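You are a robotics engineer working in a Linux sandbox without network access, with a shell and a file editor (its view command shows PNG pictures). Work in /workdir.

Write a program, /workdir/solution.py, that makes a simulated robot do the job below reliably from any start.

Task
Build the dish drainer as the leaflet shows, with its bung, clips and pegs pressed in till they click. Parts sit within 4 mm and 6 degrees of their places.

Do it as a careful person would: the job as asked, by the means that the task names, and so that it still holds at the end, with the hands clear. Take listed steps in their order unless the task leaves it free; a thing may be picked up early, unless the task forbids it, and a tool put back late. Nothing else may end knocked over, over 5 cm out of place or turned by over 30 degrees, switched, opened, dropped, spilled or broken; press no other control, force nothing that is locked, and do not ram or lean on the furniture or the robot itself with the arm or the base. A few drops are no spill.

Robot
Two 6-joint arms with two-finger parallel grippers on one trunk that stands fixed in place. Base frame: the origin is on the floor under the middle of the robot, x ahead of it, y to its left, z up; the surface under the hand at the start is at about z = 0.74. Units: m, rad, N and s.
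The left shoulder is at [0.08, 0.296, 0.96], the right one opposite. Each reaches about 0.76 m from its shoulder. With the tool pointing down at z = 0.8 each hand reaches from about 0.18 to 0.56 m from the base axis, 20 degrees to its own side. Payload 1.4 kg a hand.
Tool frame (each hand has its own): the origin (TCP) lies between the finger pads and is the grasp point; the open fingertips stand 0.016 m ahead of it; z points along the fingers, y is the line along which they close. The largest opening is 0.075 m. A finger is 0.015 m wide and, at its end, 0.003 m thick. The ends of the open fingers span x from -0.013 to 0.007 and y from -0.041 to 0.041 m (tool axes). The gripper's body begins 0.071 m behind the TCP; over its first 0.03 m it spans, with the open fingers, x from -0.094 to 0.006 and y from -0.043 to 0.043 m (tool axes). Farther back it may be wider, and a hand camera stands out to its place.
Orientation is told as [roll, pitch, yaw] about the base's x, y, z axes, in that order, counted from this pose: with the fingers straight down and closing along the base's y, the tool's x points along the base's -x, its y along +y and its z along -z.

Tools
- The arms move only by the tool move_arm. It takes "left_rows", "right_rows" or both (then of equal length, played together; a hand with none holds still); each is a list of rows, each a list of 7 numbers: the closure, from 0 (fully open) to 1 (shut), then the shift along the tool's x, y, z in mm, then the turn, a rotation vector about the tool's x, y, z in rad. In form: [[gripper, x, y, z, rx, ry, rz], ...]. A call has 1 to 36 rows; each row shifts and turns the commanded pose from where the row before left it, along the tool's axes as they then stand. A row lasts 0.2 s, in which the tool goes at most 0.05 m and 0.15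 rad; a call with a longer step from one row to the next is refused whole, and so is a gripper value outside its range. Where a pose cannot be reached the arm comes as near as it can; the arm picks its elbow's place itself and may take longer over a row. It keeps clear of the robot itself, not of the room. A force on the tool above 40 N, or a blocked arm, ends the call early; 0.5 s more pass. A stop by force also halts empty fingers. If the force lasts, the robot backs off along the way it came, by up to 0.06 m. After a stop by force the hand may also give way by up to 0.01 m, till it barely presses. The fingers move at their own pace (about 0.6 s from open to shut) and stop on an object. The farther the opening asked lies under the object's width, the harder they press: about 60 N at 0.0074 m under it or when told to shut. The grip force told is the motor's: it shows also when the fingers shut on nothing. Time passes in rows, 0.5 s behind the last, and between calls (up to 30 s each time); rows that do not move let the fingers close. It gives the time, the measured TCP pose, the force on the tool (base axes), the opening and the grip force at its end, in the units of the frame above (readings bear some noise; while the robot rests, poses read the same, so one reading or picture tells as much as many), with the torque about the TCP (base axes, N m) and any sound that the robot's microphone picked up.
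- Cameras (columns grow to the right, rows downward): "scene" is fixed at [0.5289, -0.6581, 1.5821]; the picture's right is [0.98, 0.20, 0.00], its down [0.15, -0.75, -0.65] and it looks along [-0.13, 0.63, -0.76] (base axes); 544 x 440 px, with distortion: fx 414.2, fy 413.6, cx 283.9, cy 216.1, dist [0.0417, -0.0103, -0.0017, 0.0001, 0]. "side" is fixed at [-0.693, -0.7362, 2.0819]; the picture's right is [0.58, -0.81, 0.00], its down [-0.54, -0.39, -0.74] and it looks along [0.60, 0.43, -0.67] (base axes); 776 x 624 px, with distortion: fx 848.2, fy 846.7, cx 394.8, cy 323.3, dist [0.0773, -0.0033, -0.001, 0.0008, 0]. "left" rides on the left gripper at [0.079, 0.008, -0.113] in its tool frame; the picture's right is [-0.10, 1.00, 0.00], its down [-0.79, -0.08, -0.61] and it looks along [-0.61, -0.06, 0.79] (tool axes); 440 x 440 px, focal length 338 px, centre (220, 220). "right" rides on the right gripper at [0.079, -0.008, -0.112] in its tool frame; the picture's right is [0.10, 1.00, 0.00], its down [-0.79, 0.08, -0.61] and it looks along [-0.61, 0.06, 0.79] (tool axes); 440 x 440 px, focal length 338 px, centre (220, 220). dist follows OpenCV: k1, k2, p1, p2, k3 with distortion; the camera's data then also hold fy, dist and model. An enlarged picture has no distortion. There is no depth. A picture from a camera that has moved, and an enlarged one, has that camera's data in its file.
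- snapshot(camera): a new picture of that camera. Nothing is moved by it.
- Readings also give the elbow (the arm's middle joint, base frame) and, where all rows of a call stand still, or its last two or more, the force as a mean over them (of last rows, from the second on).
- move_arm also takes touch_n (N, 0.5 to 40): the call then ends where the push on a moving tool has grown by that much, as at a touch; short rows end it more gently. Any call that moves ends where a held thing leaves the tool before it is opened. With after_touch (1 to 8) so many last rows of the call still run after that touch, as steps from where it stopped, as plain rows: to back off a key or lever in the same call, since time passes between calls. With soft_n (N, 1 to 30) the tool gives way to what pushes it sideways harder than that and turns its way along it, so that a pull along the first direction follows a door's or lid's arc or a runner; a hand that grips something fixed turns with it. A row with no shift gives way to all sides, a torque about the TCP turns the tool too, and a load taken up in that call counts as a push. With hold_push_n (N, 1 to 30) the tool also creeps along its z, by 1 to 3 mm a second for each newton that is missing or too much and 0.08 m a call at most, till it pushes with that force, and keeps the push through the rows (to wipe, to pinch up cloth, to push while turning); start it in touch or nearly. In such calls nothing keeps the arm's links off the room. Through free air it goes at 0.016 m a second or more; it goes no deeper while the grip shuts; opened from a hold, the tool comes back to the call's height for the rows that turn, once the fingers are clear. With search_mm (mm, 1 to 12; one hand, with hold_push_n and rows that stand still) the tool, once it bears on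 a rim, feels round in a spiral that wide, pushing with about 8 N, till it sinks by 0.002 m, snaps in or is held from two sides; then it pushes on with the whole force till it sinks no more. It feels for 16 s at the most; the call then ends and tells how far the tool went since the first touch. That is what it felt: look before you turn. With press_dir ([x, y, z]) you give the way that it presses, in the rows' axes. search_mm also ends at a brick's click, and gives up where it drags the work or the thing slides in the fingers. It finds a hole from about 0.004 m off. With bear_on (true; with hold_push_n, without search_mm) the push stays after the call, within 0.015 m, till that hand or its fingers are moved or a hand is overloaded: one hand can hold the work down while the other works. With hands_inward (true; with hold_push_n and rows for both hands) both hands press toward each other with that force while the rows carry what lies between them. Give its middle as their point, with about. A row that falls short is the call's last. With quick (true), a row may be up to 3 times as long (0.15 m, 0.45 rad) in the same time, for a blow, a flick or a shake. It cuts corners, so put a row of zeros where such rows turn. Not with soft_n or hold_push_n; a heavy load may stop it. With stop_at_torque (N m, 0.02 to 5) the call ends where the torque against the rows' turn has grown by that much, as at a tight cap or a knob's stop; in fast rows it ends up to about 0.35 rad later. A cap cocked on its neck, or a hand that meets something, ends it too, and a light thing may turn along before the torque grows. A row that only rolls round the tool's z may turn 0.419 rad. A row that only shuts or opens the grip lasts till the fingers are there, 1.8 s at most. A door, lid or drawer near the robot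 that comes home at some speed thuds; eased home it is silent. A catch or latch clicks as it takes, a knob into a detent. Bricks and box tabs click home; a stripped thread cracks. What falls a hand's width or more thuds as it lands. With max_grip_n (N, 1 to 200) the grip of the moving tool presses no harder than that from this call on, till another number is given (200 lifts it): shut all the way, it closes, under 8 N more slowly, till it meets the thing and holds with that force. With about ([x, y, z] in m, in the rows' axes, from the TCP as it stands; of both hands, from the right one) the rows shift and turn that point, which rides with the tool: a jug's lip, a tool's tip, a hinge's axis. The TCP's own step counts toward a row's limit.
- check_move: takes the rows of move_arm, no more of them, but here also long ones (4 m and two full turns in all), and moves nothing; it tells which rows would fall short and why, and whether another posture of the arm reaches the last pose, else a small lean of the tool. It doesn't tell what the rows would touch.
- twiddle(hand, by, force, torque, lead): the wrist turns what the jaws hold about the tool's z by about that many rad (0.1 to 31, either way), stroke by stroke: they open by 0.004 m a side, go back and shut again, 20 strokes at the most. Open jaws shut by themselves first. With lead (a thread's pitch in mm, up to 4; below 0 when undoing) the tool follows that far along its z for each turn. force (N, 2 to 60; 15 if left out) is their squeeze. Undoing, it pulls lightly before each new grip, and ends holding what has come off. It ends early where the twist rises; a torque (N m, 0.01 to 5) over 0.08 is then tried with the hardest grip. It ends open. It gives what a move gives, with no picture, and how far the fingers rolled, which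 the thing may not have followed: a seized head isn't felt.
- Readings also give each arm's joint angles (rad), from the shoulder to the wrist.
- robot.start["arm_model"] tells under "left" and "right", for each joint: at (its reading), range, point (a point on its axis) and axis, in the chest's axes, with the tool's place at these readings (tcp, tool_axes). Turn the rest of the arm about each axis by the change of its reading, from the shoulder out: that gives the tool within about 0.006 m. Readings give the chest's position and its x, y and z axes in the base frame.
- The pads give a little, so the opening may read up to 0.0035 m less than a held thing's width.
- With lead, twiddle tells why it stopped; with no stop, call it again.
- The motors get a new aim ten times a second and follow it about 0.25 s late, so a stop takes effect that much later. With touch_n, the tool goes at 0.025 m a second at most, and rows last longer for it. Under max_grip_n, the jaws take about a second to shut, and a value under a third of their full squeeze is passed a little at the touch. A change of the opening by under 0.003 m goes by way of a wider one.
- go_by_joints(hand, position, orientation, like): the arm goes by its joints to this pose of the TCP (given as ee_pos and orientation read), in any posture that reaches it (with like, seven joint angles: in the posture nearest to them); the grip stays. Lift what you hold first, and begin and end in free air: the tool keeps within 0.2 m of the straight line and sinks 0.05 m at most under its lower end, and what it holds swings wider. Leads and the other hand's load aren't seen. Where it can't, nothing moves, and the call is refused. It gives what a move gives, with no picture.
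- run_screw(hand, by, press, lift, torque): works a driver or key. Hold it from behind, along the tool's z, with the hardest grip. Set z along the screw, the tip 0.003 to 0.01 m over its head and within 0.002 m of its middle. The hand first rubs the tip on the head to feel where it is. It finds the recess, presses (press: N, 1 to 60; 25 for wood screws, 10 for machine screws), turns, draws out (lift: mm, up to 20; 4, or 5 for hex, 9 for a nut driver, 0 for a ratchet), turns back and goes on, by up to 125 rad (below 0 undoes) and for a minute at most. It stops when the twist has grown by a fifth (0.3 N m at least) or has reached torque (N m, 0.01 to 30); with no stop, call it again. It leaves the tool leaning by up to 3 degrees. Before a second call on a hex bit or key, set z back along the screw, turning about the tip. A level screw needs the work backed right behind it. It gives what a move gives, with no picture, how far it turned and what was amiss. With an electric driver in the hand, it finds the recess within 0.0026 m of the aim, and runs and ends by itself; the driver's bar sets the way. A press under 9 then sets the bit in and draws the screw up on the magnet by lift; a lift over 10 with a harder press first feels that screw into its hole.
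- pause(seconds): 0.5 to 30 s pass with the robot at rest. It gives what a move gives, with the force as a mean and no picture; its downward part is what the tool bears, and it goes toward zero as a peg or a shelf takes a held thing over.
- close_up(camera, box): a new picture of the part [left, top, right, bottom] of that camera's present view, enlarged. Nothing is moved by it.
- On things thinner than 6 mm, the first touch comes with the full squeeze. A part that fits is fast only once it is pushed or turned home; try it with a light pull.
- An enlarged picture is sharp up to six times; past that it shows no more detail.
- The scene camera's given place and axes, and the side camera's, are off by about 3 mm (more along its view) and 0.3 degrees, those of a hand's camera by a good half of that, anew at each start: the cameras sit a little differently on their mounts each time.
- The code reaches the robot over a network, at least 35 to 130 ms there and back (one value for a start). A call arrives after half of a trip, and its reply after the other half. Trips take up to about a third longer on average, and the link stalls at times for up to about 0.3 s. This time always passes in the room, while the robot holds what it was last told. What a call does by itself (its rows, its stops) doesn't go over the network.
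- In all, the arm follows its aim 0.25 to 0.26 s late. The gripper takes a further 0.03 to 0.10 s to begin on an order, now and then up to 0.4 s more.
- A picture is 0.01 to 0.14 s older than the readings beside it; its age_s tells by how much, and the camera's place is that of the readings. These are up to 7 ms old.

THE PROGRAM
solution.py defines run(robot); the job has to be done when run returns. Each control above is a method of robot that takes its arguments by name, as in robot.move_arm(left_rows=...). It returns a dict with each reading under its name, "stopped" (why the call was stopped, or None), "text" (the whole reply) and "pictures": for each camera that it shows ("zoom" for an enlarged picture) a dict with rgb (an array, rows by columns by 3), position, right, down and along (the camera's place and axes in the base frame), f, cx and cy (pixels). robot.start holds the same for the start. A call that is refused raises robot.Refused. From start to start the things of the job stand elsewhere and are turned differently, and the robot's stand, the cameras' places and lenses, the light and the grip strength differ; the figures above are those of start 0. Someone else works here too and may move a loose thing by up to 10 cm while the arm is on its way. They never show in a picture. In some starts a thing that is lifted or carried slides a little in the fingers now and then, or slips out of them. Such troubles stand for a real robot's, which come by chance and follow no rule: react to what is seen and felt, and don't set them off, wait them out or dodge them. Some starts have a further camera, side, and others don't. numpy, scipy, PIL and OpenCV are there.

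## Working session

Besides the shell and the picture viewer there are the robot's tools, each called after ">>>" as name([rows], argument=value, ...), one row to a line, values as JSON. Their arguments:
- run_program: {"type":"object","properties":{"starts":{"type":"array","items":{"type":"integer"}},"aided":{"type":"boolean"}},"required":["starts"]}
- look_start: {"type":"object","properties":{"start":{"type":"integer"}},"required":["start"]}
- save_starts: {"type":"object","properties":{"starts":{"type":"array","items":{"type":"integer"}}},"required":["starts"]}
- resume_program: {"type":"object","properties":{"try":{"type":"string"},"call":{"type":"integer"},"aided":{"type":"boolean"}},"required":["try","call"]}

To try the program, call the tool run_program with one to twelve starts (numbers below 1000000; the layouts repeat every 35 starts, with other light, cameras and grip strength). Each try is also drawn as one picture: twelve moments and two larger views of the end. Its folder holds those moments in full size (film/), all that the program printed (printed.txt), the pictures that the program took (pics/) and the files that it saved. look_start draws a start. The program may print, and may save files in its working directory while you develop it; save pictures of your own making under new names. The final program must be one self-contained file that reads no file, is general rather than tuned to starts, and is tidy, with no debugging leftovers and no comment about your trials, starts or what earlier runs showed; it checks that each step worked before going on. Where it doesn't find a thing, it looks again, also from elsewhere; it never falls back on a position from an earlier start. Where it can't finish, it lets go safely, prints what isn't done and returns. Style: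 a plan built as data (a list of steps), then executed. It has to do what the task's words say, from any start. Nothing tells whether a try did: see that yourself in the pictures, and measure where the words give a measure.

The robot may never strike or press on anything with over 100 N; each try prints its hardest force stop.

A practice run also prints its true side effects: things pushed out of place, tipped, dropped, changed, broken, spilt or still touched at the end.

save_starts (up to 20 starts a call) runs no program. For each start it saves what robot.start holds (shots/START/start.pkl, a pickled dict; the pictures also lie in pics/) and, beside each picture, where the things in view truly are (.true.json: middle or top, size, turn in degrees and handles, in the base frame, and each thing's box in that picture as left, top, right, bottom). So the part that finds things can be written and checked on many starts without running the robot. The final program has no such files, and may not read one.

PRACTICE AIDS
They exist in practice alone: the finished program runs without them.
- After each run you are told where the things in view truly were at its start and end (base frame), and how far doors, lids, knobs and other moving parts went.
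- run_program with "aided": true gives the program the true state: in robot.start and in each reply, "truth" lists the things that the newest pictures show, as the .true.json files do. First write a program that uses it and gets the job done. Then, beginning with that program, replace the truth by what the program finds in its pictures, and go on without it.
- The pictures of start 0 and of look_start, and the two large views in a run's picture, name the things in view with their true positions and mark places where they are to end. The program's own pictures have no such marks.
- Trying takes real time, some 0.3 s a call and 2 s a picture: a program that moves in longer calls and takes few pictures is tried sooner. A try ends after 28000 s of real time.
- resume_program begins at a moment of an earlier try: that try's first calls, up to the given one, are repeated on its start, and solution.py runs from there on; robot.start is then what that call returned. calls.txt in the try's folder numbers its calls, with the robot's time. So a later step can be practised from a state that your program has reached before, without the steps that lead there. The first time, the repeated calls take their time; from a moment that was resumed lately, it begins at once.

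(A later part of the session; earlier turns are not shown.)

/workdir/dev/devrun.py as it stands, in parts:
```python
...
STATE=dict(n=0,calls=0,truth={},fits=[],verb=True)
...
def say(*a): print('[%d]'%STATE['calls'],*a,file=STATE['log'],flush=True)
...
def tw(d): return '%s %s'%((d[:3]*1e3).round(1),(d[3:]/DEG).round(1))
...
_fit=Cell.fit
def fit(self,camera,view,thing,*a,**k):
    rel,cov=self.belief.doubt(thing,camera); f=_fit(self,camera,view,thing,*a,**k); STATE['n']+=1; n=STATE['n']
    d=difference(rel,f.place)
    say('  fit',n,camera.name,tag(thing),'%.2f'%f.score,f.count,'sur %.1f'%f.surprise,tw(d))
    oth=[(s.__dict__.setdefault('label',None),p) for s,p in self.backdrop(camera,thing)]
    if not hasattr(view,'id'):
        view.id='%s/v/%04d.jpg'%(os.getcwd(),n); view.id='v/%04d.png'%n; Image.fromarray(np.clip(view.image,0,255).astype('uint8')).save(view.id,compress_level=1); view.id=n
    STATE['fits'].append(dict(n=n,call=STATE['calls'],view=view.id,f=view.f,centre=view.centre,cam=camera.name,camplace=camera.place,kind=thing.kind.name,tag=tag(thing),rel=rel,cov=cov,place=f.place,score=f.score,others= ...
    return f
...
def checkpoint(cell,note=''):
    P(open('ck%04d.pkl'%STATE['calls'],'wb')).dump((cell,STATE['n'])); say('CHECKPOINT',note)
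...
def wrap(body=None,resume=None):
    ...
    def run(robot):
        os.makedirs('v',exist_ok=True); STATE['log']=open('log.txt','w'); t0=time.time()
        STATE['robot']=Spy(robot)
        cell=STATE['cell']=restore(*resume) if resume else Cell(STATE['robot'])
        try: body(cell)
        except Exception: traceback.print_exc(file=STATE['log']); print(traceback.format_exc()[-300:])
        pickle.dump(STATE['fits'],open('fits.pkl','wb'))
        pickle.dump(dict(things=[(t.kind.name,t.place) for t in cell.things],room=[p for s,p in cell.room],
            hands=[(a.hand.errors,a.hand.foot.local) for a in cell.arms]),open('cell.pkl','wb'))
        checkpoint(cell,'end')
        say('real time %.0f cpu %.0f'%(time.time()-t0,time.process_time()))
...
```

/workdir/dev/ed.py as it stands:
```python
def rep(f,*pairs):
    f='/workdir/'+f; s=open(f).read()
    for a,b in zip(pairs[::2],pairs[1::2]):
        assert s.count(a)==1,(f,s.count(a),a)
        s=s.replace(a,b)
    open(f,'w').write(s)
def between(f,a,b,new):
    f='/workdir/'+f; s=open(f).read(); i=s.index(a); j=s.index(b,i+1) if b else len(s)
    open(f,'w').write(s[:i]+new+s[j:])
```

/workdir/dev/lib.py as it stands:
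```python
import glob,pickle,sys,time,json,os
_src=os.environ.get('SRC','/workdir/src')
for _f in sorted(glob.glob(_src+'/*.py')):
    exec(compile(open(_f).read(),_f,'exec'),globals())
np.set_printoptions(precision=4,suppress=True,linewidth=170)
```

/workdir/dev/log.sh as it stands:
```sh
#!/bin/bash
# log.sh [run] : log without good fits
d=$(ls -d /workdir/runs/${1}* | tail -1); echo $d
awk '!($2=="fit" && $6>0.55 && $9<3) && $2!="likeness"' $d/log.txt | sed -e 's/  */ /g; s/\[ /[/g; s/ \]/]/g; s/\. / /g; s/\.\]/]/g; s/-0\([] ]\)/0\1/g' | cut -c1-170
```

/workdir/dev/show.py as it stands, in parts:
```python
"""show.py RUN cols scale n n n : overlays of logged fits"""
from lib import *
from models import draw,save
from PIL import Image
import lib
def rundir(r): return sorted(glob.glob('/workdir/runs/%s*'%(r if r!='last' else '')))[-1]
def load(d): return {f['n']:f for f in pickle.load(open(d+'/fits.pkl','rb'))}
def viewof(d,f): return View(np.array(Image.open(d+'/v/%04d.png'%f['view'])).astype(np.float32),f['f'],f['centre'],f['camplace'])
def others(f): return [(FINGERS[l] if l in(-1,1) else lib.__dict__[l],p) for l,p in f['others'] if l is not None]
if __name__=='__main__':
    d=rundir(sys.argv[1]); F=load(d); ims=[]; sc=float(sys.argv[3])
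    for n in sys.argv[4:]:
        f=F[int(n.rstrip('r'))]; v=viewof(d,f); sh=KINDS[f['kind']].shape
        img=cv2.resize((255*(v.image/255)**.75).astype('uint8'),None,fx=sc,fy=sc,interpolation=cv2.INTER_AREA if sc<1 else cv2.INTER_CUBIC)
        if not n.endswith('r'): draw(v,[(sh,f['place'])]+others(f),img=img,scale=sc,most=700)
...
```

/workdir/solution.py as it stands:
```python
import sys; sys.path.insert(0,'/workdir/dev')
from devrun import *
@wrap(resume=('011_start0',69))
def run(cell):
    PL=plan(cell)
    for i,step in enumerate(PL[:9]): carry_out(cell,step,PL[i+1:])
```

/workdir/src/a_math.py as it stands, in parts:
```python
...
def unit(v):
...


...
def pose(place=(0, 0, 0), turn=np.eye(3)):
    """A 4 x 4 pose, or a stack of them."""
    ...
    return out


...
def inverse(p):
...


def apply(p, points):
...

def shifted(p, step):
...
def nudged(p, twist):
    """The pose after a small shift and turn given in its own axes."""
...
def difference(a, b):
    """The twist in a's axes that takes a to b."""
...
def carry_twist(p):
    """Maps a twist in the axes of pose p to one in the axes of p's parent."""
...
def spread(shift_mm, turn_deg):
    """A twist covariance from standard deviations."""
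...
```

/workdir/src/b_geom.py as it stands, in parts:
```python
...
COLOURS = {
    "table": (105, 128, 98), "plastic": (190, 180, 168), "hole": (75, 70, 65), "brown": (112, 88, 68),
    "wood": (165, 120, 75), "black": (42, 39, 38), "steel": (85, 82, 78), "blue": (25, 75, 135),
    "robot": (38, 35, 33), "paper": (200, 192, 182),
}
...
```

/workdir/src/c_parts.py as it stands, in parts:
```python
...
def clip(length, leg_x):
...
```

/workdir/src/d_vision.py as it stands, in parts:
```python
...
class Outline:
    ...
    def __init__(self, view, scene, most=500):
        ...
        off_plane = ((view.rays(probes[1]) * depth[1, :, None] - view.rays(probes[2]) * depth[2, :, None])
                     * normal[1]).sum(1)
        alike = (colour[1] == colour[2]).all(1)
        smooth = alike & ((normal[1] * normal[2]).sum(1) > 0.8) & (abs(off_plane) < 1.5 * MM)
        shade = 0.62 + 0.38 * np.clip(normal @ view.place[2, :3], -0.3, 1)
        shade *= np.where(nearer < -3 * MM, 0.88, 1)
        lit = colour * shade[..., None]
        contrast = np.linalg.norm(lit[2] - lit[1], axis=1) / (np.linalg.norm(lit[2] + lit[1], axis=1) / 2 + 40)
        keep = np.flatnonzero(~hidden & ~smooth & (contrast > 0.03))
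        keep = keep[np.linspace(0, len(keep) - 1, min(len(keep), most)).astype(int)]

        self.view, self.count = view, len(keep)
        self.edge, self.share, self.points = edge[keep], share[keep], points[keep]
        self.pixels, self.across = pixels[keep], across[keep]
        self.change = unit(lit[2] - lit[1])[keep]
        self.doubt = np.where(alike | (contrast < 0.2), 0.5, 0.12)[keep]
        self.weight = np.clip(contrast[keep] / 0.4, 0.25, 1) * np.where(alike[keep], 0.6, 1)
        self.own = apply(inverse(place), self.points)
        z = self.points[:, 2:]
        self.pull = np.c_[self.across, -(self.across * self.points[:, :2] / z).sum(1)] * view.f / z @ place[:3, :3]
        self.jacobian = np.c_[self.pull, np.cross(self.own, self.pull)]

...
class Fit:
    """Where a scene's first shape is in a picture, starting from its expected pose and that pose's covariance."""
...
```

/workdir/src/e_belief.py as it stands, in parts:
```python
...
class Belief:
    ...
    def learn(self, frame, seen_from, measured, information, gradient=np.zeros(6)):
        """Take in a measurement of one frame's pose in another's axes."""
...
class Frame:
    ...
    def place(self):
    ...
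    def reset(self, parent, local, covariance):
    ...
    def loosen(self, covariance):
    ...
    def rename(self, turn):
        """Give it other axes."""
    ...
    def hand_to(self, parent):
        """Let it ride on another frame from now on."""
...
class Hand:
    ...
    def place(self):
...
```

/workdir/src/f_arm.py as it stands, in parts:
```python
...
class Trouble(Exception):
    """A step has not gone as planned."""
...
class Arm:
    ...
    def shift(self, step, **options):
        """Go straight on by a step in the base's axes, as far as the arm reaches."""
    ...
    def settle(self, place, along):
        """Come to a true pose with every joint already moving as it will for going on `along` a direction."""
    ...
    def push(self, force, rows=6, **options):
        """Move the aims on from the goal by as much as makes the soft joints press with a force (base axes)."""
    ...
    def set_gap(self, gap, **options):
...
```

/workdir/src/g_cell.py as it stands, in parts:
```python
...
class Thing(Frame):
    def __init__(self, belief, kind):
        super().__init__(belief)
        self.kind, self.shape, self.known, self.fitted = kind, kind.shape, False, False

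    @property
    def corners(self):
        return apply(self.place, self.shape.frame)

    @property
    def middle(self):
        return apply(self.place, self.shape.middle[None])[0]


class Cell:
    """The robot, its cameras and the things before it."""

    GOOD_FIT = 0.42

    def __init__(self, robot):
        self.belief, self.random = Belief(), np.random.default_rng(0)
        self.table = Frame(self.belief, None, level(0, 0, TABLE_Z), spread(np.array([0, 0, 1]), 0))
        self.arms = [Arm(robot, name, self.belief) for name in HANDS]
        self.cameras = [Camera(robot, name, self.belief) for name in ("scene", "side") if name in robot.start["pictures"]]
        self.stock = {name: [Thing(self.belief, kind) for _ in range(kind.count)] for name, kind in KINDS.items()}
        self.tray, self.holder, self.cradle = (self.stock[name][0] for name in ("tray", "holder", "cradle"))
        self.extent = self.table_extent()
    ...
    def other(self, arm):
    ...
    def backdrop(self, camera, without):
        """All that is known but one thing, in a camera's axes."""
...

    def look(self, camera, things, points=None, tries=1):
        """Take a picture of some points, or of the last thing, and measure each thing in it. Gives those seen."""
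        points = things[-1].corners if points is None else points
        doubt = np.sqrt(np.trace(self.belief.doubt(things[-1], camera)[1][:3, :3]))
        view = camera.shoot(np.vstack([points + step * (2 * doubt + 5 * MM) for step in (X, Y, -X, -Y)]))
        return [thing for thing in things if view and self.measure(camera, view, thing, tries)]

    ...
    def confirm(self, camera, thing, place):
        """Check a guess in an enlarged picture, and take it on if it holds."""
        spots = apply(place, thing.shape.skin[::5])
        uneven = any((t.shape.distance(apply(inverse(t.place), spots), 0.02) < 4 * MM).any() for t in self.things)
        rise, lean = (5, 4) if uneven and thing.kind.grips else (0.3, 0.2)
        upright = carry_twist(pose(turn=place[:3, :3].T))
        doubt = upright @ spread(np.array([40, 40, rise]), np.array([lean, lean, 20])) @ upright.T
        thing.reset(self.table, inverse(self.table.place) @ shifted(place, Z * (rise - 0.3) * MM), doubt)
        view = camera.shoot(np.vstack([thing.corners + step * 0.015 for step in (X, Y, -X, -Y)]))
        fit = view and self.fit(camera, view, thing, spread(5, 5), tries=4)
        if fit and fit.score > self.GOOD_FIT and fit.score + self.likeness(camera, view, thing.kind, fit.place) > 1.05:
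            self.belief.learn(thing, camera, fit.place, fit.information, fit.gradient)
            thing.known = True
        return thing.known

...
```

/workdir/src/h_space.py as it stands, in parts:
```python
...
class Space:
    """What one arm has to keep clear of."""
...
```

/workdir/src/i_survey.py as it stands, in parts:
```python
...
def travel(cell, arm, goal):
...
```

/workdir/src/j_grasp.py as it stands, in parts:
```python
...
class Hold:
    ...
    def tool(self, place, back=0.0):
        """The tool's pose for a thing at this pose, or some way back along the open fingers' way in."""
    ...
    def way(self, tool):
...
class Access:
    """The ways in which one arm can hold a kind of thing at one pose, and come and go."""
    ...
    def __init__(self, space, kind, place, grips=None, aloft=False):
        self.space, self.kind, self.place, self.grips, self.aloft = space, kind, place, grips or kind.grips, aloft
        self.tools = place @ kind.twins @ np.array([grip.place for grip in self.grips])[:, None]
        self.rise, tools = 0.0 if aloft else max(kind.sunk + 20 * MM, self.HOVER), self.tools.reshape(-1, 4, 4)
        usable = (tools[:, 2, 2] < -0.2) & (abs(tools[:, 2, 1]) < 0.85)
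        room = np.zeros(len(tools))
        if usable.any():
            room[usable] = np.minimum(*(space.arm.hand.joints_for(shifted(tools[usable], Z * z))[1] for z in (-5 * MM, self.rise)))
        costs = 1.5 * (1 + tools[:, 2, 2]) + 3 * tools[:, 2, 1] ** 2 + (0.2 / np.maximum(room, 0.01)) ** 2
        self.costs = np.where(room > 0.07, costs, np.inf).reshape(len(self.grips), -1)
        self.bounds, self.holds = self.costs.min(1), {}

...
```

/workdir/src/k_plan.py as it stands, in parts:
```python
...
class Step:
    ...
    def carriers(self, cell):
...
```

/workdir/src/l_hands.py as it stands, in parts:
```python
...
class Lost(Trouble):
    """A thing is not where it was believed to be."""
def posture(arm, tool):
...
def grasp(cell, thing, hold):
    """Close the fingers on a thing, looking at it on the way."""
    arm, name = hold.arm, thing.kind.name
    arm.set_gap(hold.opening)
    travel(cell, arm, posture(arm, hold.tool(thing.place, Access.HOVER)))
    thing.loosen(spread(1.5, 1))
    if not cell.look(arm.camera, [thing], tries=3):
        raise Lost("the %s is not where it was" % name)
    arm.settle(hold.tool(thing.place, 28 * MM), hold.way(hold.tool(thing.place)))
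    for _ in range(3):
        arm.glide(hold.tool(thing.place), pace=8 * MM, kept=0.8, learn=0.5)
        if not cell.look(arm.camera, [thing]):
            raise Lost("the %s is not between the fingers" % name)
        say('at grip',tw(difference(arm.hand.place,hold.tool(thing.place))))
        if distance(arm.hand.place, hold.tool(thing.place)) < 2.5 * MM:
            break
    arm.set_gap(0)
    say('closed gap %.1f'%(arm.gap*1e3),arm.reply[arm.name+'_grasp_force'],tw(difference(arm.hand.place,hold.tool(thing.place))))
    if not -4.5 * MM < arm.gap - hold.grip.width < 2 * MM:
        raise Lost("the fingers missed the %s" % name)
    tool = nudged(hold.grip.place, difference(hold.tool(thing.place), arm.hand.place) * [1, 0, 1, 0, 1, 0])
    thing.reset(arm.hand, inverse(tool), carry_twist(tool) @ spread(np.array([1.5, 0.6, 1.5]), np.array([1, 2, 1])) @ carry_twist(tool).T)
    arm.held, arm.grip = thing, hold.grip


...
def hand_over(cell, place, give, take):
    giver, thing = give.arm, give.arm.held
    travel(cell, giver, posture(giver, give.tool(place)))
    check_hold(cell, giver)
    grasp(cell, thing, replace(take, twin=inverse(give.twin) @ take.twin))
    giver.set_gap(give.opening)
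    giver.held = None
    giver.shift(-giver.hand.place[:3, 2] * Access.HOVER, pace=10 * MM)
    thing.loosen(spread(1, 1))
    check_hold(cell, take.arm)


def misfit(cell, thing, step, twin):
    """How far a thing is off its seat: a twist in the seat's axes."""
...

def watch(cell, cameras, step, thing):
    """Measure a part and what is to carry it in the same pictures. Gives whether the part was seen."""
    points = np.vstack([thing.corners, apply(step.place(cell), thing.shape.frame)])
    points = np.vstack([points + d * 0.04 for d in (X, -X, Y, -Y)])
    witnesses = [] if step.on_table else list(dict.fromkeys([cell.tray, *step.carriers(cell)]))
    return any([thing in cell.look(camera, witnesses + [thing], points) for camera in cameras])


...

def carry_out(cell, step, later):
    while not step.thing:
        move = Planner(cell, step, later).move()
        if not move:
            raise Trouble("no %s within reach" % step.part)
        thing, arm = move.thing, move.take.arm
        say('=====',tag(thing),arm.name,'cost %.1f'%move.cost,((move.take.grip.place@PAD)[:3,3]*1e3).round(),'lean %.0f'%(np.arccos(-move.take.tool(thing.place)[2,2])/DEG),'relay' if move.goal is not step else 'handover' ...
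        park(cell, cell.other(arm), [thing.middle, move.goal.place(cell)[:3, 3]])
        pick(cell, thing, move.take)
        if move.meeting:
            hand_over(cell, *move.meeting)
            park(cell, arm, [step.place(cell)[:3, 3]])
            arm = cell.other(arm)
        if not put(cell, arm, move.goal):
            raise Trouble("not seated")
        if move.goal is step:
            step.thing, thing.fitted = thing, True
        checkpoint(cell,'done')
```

View /workdir/pics/m.png

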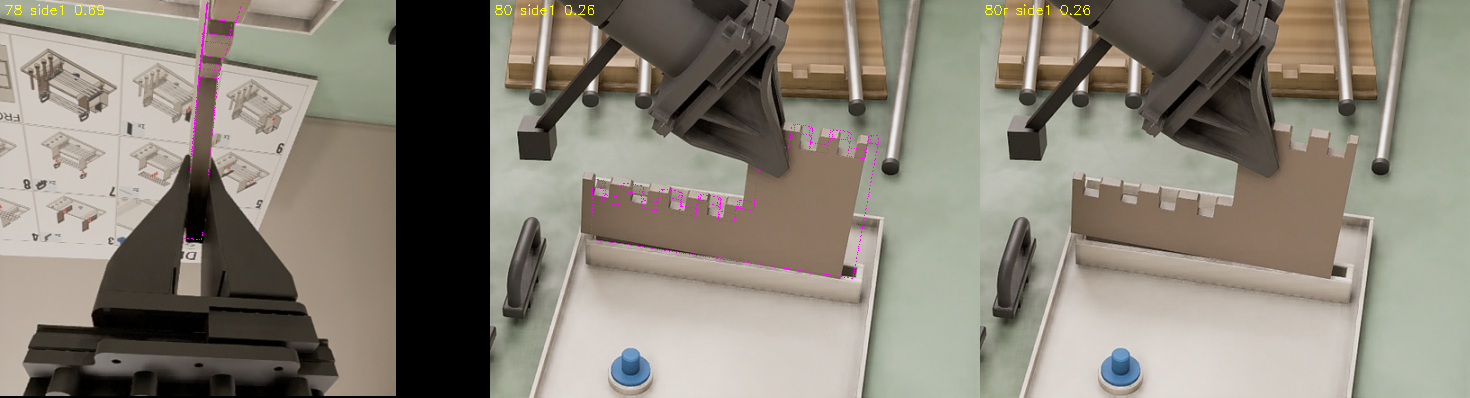

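```bash
cd /workdir && python3 - <<'EOF'
import sys; sys.path.insert(0,'/workdir/dev')
from ed import *
between('src/g_cell.py','    def fit(self','    def look(self','''    def fit(self, camera, view, thing, covariance=None, tries=1):
        """The best fit of a thing's edges in a picture, near where it is expected."""
        relative, doubt = self.belief.doubt(thing, camera)
        covariance = doubt if covariance is None else covariance
        view.place, others = camera.place, self.backdrop(camera, thing)
        best = Fit(view, [(thing.shape, relative)] + others, covariance)
        for _ in range(tries - 1):
            if best.score > self.SURE_FIT:
                break
            start = nudged(relative, self.random.multivariate_normal(np.zeros(6), covariance))
            best = max(best, Fit(view, [(thing.shape, start)] + others, covariance / 2), key=lambda fit: fit.score)
        return best

    def measure(self, camera, view, thing, tries=1):
        """Learn from a picture where a thing is. Gives whether it was seen there."""
        fit = self.fit(camera, view, thing, tries=tries)
        if fit.count and fit.score < self.SURE_FIT and thing.kind.grips and thing.known:
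            relative, doubt = self.belief.doubt(thing, camera)
            wide = self.fit(camera, view, thing, doubt + thing.looseness(4, 3), 3)
            if wide.score > max(fit.score + 0.12, self.GOOD_FIT + 0.05):
                off = difference(relative, wide.place)
                thing.loosen(np.outer(off, off) + thing.looseness(1.5, 1))
                fit = Fit(view, [(thing.shape, wide.place)] + wide.others, spread(1, 0.5))
        seen = fit.score > self.GOOD_FIT and fit.surprise < 5
        if seen:
            trust = np.clip((fit.score - 0.35) / 0.3, 0, 1) ** 2
            self.belief.learn(thing, camera, fit.place, fit.information * trust, fit.gradient * trust)
        return seen

''')
rep('src/g_cell.py','    GOOD_FIT = 0.42\n','    GOOD_FIT, SURE_FIT = 0.42, 0.6\n',
'''        fit = view and self.fit(camera, view, thing, spread(5, 5), tries=4)''',
'''        near = np.linalg.inv(np.linalg.inv(self.belief.doubt(thing, camera)[1] + spread(0.01, 0.01)) + np.linalg.inv(spread(5, 5)))
        fit = view and self.fit(camera, view, thing, near, tries=4)''',
'''    @property
    def corners(self):''','''    def looseness(self, shift_mm, turn_deg):
        """The covariance for a shift and a turn about its middle, or about the pads that hold it."""
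        pivot = inverse(self.local) @ PAD if isinstance(self.parent, Hand) else pose(self.shape.middle)
        covariance = carry_twist(pivot) @ spread(shift_mm, turn_deg) @ carry_twist(pivot).T
        free = np.diag(1 - np.r_[0, 0, 0, np.zeros(3) if self.kind.axis is None else self.kind.axis])
        return free @ covariance @ free

    @property
    def corners(self):''')
rep('src/j_grasp.py','''        self.costs = np.where(''','''        sight = unit((inverse(tools @ space.arm.camera.local) @ place @ np.r_[Z * kind.sunk, 1])[:, :3])
        costs += (np.maximum(np.arccos(sight[:, 2]) - 25 * DEG, 0) / (11 * DEG)) ** 2 * (not aloft)
        self.costs = np.where(''')
rep('src/l_hands.py','thing.loosen(spread(1.5, 1))','thing.loosen(thing.looseness(1.5, 1))',
'''    thing.reset(arm.hand, inverse(tool), carry_twist(tool) @ spread(np.array([1.5, 0.6, 1.5]), np.array([1, 2, 1])) @ carry_twist(tool).T)
''','''    thing.reset(arm.hand, inverse(tool), np.zeros((6, 6)))
    thing.loosen(thing.looseness(np.array([1.5, 0.6, 1.5]), np.array([1, 2, 1])))
''','''    thing.loosen(spread(1, 1))
    check_hold''','''    thing.loosen(thing.looseness(1, 1))
    check_hold''')
between('src/l_hands.py','def watch(','def carry_out(','''def watch(cell, arm, step, thing, sure=0.45 * MM):
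    """Measure a part and what is to carry it, with one camera after another till both are known well enough."""
    points = np.vstack([thing.corners, apply(step.place(cell), thing.shape.frame)])
    points = np.vstack([points + d * 0.04 for d in (X, -X, Y, -Y)])
    witnesses, seen = [] if step.on_table else list(dict.fromkeys([cell.tray, *step.carriers(cell)])), False
    for camera in (arm.camera, *cell.cameras):
        seen |= thing in cell.look(camera, witnesses + [thing], points)
        doubt = max(np.diag(cell.belief.doubt(thing, carrier)[1])[:2].max() for carrier in step.carriers(cell))
        if seen and (np.sqrt(doubt) < sure or step.on_table):
            break
    return seen


def line_up(cell, arm, step, twin, height):
    """Bring the held part to a height above its seat, judged by the cameras."""
    thing = arm.held
    for attempt in range(4):
        arm.settle(shifted(step.place(cell) @ twin, Z * height) @ inverse(thing.local), -Z)
        if not watch(cell, arm, step, thing):
            raise Lost("the %s has moved in the fingers" % step.part)
        off = misfit(cell, thing, step, twin) - np.r_[Z * height, 0, 0, 0]
        say('line up',tw(off),'sd',(np.sqrt(np.diag(cell.belief.doubt(thing,step.carriers(cell)[0])[1])[:3])*1e3).round(2))
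        if abs(off[:2]).max() < (0.7 + 0.2 * attempt + 3 * step.on_table) * MM:
            break


def put(cell, arm, step):
    thing, kind = arm.held, arm.held.kind
    grip = replace(arm.grip, place=inverse(thing.local))
    hold = Access(Space(cell, arm, [cell.other(arm)]), kind, step.place(cell), [grip]).hold(0)
    if not hold:
        raise Trouble("no way to seat the %s as it is held" % kind.name)
    def st(n): say(n,tw(misfit(cell, thing, step, hold.twin)),'F',arm.force)
    travel(cell, arm, posture(arm, shifted(hold.tool(step.place(cell)), Z * (step.depth + 20 * MM))))
    for attempt in range(3):
        thing.loosen(thing.looseness(0.7, 0.7))
        watch(cell, arm, step, thing, sure=0)
        line_up(cell, arm, step, hold.twin, step.depth + 6 * MM)
        checkpoint(cell,'lined up')
        arm.shift(-Z * misfit(cell, thing, step, hold.twin)[2], pace=3 * MM, kept=0.9, learn=0); st('down')
        arm.push(-Z * 4, 3); st('push 4')
        if misfit(cell, thing, step, hold.twin)[2] < max(step.depth - 4 * MM, 5 * MM):
            break
        arm.push(0 * Z, 3)
        arm.shift(Z * (step.depth + 12 * MM), pace=6 * MM, learn=0)
    for force in (8, 12, 16, 21, 27) if step.clicks else ():
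        if arm.clicked:
            break
        arm.push(-Z * force, 3); st('push %d'%force)
    arm.push(-Z * 0.5, 4)
    thing.loosen(thing.looseness(1, 1))
    watch(cell, arm, step, thing, sure=1 * MM); st('seen')
    arm.set_gap(hold.opening)
    thing.hand_to(cell.table if step.on_table else cell.tray)
    thing.loosen(thing.looseness(1, 1))
    arm.held = None
    arm.shift(-hold.way(arm.hand.place) * Access.HOVER, pace=8 * MM, learn=0)
    watch(cell, arm, step, thing, sure=0); st('left')
    thing.rename(inverse(hold.twin))
    return np.linalg.norm(difference(step.place(cell), thing.place)[:3]) < 3.5 * MM


''')
rep('solution.py',"('011_start0',69)","('013',96)")
rep('dev/devrun.py',"print(traceback.format_exc()[-300:])","print(traceback.format_exc().split('\\n')[-2])","traceback.print_exc(file=STATE['log'])","traceback.print_exc(-2,file=STATE['log'])")
rep('dev/log.sh','''&& $2!="likeness"''','''&& $2!="likeness" && $0!~/~~~|\\^\\^|lined up/''')
EOF
```

```text
(no output)
```

>>> resume_program(try="runs/013_start0", call=96)

```text
start 0: the program ran to its end; ended at 247 s after 71 calls; force stops 0; side effects: none; picture: runs/014_start0/film.png
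truly, at the start (base frame, m): rack side middle [0.535, -0.256, 0.808], turned -94.0 degrees; rack side middle [0.53, -0.321, 0.808], turned -94.0 degrees; rack rod middle [0.28, 0.392, 0.761], turned -81.0 degrees; rack rod middle [0.319, 0.398, 0.761], turned -81.0 degrees; rack rod middle [0.359, 0.404, 0.761], turned -81.0 degrees; rack rod middle [0.397, 0.41, 0.761], turned -81.0 degrees; rack rod middle [0.438, 0.416, 0.761], turned -81.0 degrees; rack rod middle [0.566, 0.386, 0.746], turned -91.0 degrees; rack rod middle [0.517, 0.428, 0.761], turned -81.0 degrees; cutlery pot middle [0.343, -0.243, 0.79], turned -28.0 degrees; pot divider middle [0.366, -0.37, 0.798], turned -94.0 degrees; drain bung middle [0.3, -0.131, 0.752], turned -123.0 degrees; long clip middle [0.249, 0.167, 0.749], turned 33.0 degrees; handle clip middle [0.328, 0.103, 0.765], turned 0.0 degrees; long clip middle [0.246, 0.001, 0.749], turned -12.0 degrees; handle clip middle [0.311, 0.016, 0.765], turned -3.0 degrees
truly, at the end (base frame, m): rack side middle [0.46, -0.07, 0.805], turned -90.0 degrees; rack side middle [0.459, 0.14, 0.805], turned -90.0 degrees; rack rod middle [0.28, 0.392, 0.761], turned -81.0 degrees; rack rod middle [0.319, 0.398, 0.761], turned -81.0 degrees; rack rod middle [0.359, 0.404, 0.761], turned -81.0 degrees; rack rod middle [0.397, 0.41, 0.761], turned -81.0 degrees; rack rod middle [0.438, 0.416, 0.761], turned -81.0 degrees; rack rod middle [0.566, 0.386, 0.746], turned -91.0 degrees; rack rod middle [0.517, 0.428, 0.761], turned -81.0 degrees; cutlery pot middle [0.343, -0.243, 0.79], turned -28.0 degrees; pot divider middle [0.366, -0.37, 0.798], turned -94.0 degrees; drain bung middle [0.415, 0.035, 0.758], turned 87.0 degrees; long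 clip middle [0.249, 0.167, 0.749], turned 33.0 degrees; handle clip middle [0.328, 0.103, 0.765], turned 0.0 degrees; long clip middle [0.246, 0.001, 0.749], turned -12.0 degrees; handle clip middle [0.311, 0.016, 0.765], turned -3.0 degrees
lib.Lost: the rod is not where it was
```

```bash
cd /workdir && dev/log.sh
```

```text
/workdir/runs/014_start0
[96] ===== side1 right cost 2.5 [30 0 75] lean 50 
[103] at grip [0.6 0.5 -0.8] [0.2 -0.3 0.5]
[104] closed gap 7.5 60.3 [0.1 -0.6 -0.8] [-0.3 0 0.3]
[106] in hand [-0.1 0 1.3] [-0.4 0 0.2] gap 7.5
[111] fit 81 side side1 0.36 205 sur 1.0 [0.1 0.1 -0.3] [0.1 0 0]
[111] fit 82 side side1 0.43 238 sur 4.4 [-9.1 -5.4 -3.3] [-0.1 0.8 1.4]
[113] fit 84 right side1 0.38 500 sur 2.0 [0 0.2 -0.1] [0.1 0 0.2]
[114] fit 87 scene side1 0.46 500 sur 3.0 [-3.7 -0.9 -0.5] [0.4 1.1 -0.1]
[115] line up [0 -2.7 -4.8] [0.9 0.3 0.1] sd [0.64 0.54 0.76]
[118] line up [-1.2 -0.4 -1.8] [-0.4 0.4 0.1] sd [0.22 0.2 0.26]
[120] line up [-0.1 -0.9 -2.4] [-0.1 0.2 0.2] sd [0.45 0.2 0.31]
[121] down [-0.2 -0.9 2.2] [-0.2 0.1 -0.1] F [-1.2 -1.8 -0.2]
[122] push 4 [-1.4 -1.2 -1.1] [-0.3 0.4 -0.1] F [-1.8 -4 2.3]
[125] seen [-0.6 1.5 0.5] [1.4 0.1 0.6] F [-1.3 -3.6 2.3]
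[130] left [-0.5 1.1 0.7] [0.2 0.1 1.2] F [-5.3 -7.4 -0.4]
[130] CHECKPOINT done
[130] ===== side0 right cost 0.9 [30 0 75] lean 20 
[138] at grip [2.4 0.9 0.6] [0 0.6 -0.4]
[140] at grip [-0.9 0.3 -1.2] [0 -0.1 -0.1]
[141] closed gap 7.4 60.1 [-1.3 0.4 -1.1] [-0.1 -0.3 -0.2]
[143] in hand [1.3 -0.1 1.1] [-0.2 0.4 0.1] gap 7.4
[147] fit 118 side side0 0.00 0 sur 0.0 [0 0 0] [0 0 0]
[149] line up [0 -0.9 -1.2] [0 0.1 0.1] sd [0.43 0.2 0.51]
[151] fit 122 right side0 0.47 500 sur 0.6 [0 0.1 0] [0 0 0]
[152] fit 125 scene side0 0.61 500 sur 3.3 [-1 -0.6 -0.8] [-0.4 0.8 -0.3]
[152] line up [-2.7 -0.6 -4.9] [0.3 0.6 0.9] sd [0.28 0.28 0.39]
[154] line up [0.7 0.8 1.4] [0.1 0 0.3] sd [0.45 0.21 0.51]
[155] down [-0.5 0.7 0.2] [0.1 0 0.4] F [-1.8 -0.9 -1.2]
[156] push 4 [-0.8 0.1 -0.3] [0.1 0.1 0.3] F [0.5 0.1 3.5]
[158] seen [0.4 0.3 -0.1] [-0.1 -0.3 0.6] F [0.3 -0.2 0.4]
[163] fit 135 side side0 0.00 0 sur 0.0 [0 0 0] [0 0 0]
[163] left [-0.5 0.5 0.3] [0.3 0.2 0.2] F [-0.2 0.1 -1.1]
[163] CHECKPOINT done
[163] ===== rod2 left cost 0.9 [0 0 1] lean 15 
[167] fit 136 left rod2 0.18 500 sur 3.1 [5.9 0.5 1.3] [0.2 -0.5 -2.4]
[167] fit 137 left rod2 0.19 500 sur 2.0 [5.6 -1.9 -4] [-2.3 -0.1 -3.1]
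Traceback (most recent call last):
 File "/workdir/src/l_hands.py", line 49, in pick
 grasp(cell, thing, hold)
 File "/workdir/src/l_hands.py", line 22, in grasp
 raise Lost("the %s is not where it was" % name)
lib.Lost: the rod is not where it was
[167] CHECKPOINT end
[167] real time 185 cpu 15
```

```bash
cd /workdir/dev && python3 show.py 014 3 1 136r 137 122
```

```text
(no output)
```

View /workdir/pics/m.png

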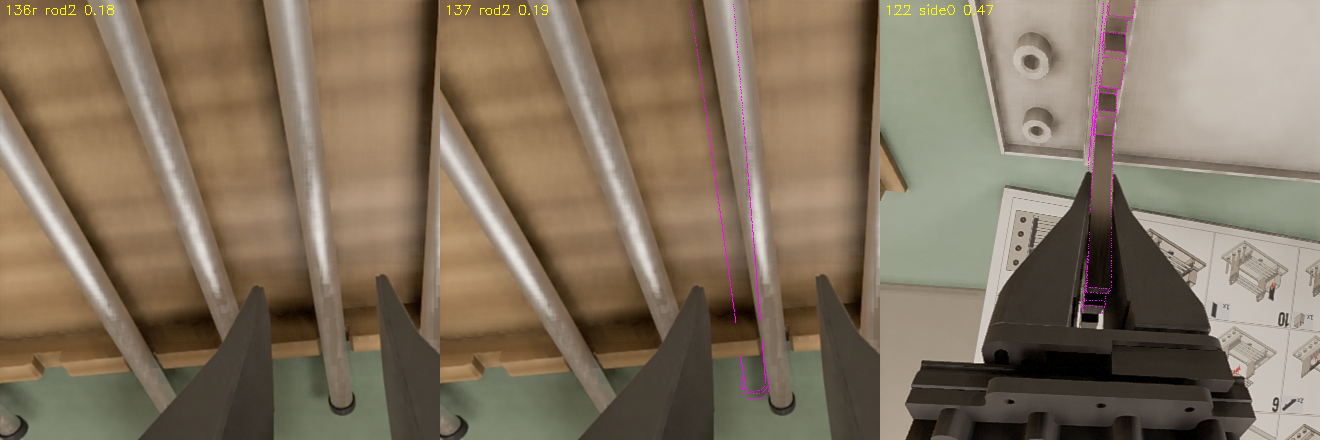

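```bash
cd /workdir/dev && python3 - <<'EOF'
from ed import *
rep('src/b_geom.py','"steel": (85, 82, 78)','"steel": (125, 120, 114)')
rep('src/d_vision.py','''        keep = np.flatnonzero(~hidden''','''        shiny = (colour[1:3] == COLOURS["steel"]).all(2).any(0) & (colour[1:3].min((0, 2)) > 50)
        tint = unit(lit[2]) - unit(lit[1])
        tinted = shiny & (np.linalg.norm(tint, axis=1) > 0.08)
        contrast[shiny] = np.maximum(contrast[shiny], 0.3)
        keep = np.flatnonzero(~hidden''',
'''        self.change = unit(lit[2] - lit[1])[keep]
        self.doubt = np.where(alike | (contrast < 0.2), 0.5, 0.12)[keep]
''','''        self.change = np.where(tinted[:, None], TG * unit(tint), unit(lit[2] - lit[1]))[keep]
        self.doubt = np.where(shiny, TD, np.where(alike | (contrast < 0.2), 0.5, 0.12))[keep]
''')
EOF
cat > t_rod.py <<'EOF'
from show import *
import lib
S=[]
for r in ('011_start0','011_start3','011_start10','010_start6','014'):
    d=rundir(r); F=load(d); c=[f for f in F.values() if f['kind']=='rod']
    c=[f for f in c if f['cam']=='left'][:1]+[f for f in c if f['cam']=='scene'][:7:3]+[f for f in c if f['cam']=='side'][:1]
    S+=[(r,viewof(d,f),f) for f in c]
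for lib.TG,lib.TD in ((1,.3),(2,.3),(3,.2),(2,.45)):
    out=[]
    for r,v,f in S:
        cov=f['cov']+spread(2,.5)
        a=Fit(v,[(ROD,f['rel'])]+others(f),cov)
        b=max(Fit(v,[(ROD,nudged(a.place,np.r_[dx,0,0,0,0,0]))]+others(f),spread(.7,.2)).score for dx in (-.005,.005,.012))
        out.append('%s%.0f/%.0f'%(f['cam'][:2],a.score*100,b*100))
    print(lib.TG,lib.TD,*out)
EOF
python3 t_rod.py
```

```text
1 0.3 sc72/38 sc72/38 sc69/34 si22/28 le59/27 sc76/57 sc75/53 sc74/46 si38/35 le21/11 sc5/1 sc68/38 sc70/36 si3/3 le59/27 sc43/27 sc22/15 sc3/4 si45/30 le53/29
2 0.3 sc76/40 sc77/40 sc75/36 si22/33 le65/30 sc82/59 sc81/55 sc80/48 si38/35 le25/1 sc6/1 sc69/40 sc74/36 si4/4 le68/28 sc46/32 sc20/13 sc16/12 si47/28 le60/29
3 0.2 sc74/40 sc77/40 sc77/37 si37/21 le68/32 sc86/85 sc84/51 sc83/46 si36/32 le26/0 sc6/1 sc70/42 sc73/41 si4/4 le59/25 sc39/24 sc21/11 sc18/13 si45/23 le63/21
2 0.45 sc79/43 sc79/44 sc76/39 si28/37 le67/35 sc83/64 sc83/61 sc82/54 si40/38 le28/1 sc6/1 sc73/42 sc76/42 si4/4 le66/33 sc49/32 sc24/12 sc10/9 si50/33 le64/34
```

```bash
cd /workdir/dev && python3 - <<'EOF'
from ed import *
rep('src/d_vision.py','TG * unit','2 * unit','shiny, TD,','shiny, 0.3,')
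rep('src/g_cell.py','''        """The covariance for a shift and a turn about its middle, or about the pads that hold it."""''','''        """The covariance for a shift and a turn about its middle, or about the pads that hold it (in the tool's axes)."""''')
rep('src/l_hands.py','''    for camera in (arm.camera, *cell.cameras):
''','''    if arm.held is thing:
        thing.loosen(thing.looseness(np.array([0.6, 0.05, 0.6]), np.array([0.1, 0.6, 0.1])))
    for camera in (arm.camera, *cell.cameras):
''','''        thing.loosen(thing.looseness(0.7, 0.7))
''','''        thing.loosen(thing.looseness(0.3, 0.3))
''')
rep('solution.py',"('013',96)","('014',163)")
EOF
```

```text
(no output)
```

>>> resume_program(try="runs/014_start0", call=163)

```text
start 0: the program ran to its end; ended at 529 s after 198 calls; force stops 0; side effects: none; picture: runs/015_start0/film.png
truly, at the start (base frame, m): rack side middle [0.535, -0.256, 0.808], turned -94.0 degrees; rack side middle [0.53, -0.321, 0.808], turned -94.0 degrees; rack rod middle [0.28, 0.392, 0.761], turned -81.0 degrees; rack rod middle [0.319, 0.398, 0.761], turned -81.0 degrees; rack rod middle [0.359, 0.404, 0.761], turned -81.0 degrees; rack rod middle [0.397, 0.41, 0.761], turned -81.0 degrees; rack rod middle [0.438, 0.416, 0.761], turned -81.0 degrees; rack rod middle [0.566, 0.386, 0.746], turned -91.0 degrees; rack rod middle [0.517, 0.428, 0.761], turned -81.0 degrees; cutlery pot middle [0.343, -0.243, 0.79], turned -28.0 degrees; pot divider middle [0.366, -0.37, 0.798], turned -94.0 degrees; drain bung middle [0.3, -0.131, 0.752], turned -123.0 degrees; long clip middle [0.249, 0.167, 0.749], turned 33.0 degrees; handle clip middle [0.328, 0.103, 0.765], turned 0.0 degrees; long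 clip middle [0.246, 0.001, 0.749], turned -12.0 degrees; handle clip middle [0.311, 0.016, 0.765], turned -3.0 degrees
truly, at the end (base frame, m): rack side middle [0.46, -0.07, 0.805], turned -90.0 degrees; rack side middle [0.46, 0.14, 0.805], turned -90.0 degrees; rack rod middle [0.28, 0.392, 0.761], turned -81.0 degrees; rack rod middle [0.409, 0.034, 0.787], turned 90.0 degrees; rack rod middle [0.461, 0.034, 0.787], turned 90.0 degrees; rack rod middle [0.435, 0.034, 0.787], turned 90.0 degrees; rack rod middle [0.383, 0.034, 0.787], turned 90.0 degrees; rack rod middle [0.566, 0.386, 0.746], turned -91.0 degrees; rack rod middle [0.517, 0.428, 0.761], turned -81.0 degrees; cutlery pot middle [0.343, -0.243, 0.79], turned -28.0 degrees; pot divider middle [0.366, -0.37, 0.798], turned -94.0 degrees; drain bung middle [0.415, 0.035, 0.758], turned 87.0 degrees; long clip middle [0.249, 0.167, 0.749], turned 33.0 degrees; handle clip middle [0.328, 0.103, 0.765], turned 0.0 degrees; long clip middle [0.419, -0.056, 0.799], turned -111.0 degrees; handle clip middle [0.311, 0.016, 0.765], turned -3.0 degrees
lib.Trouble: not seated
```

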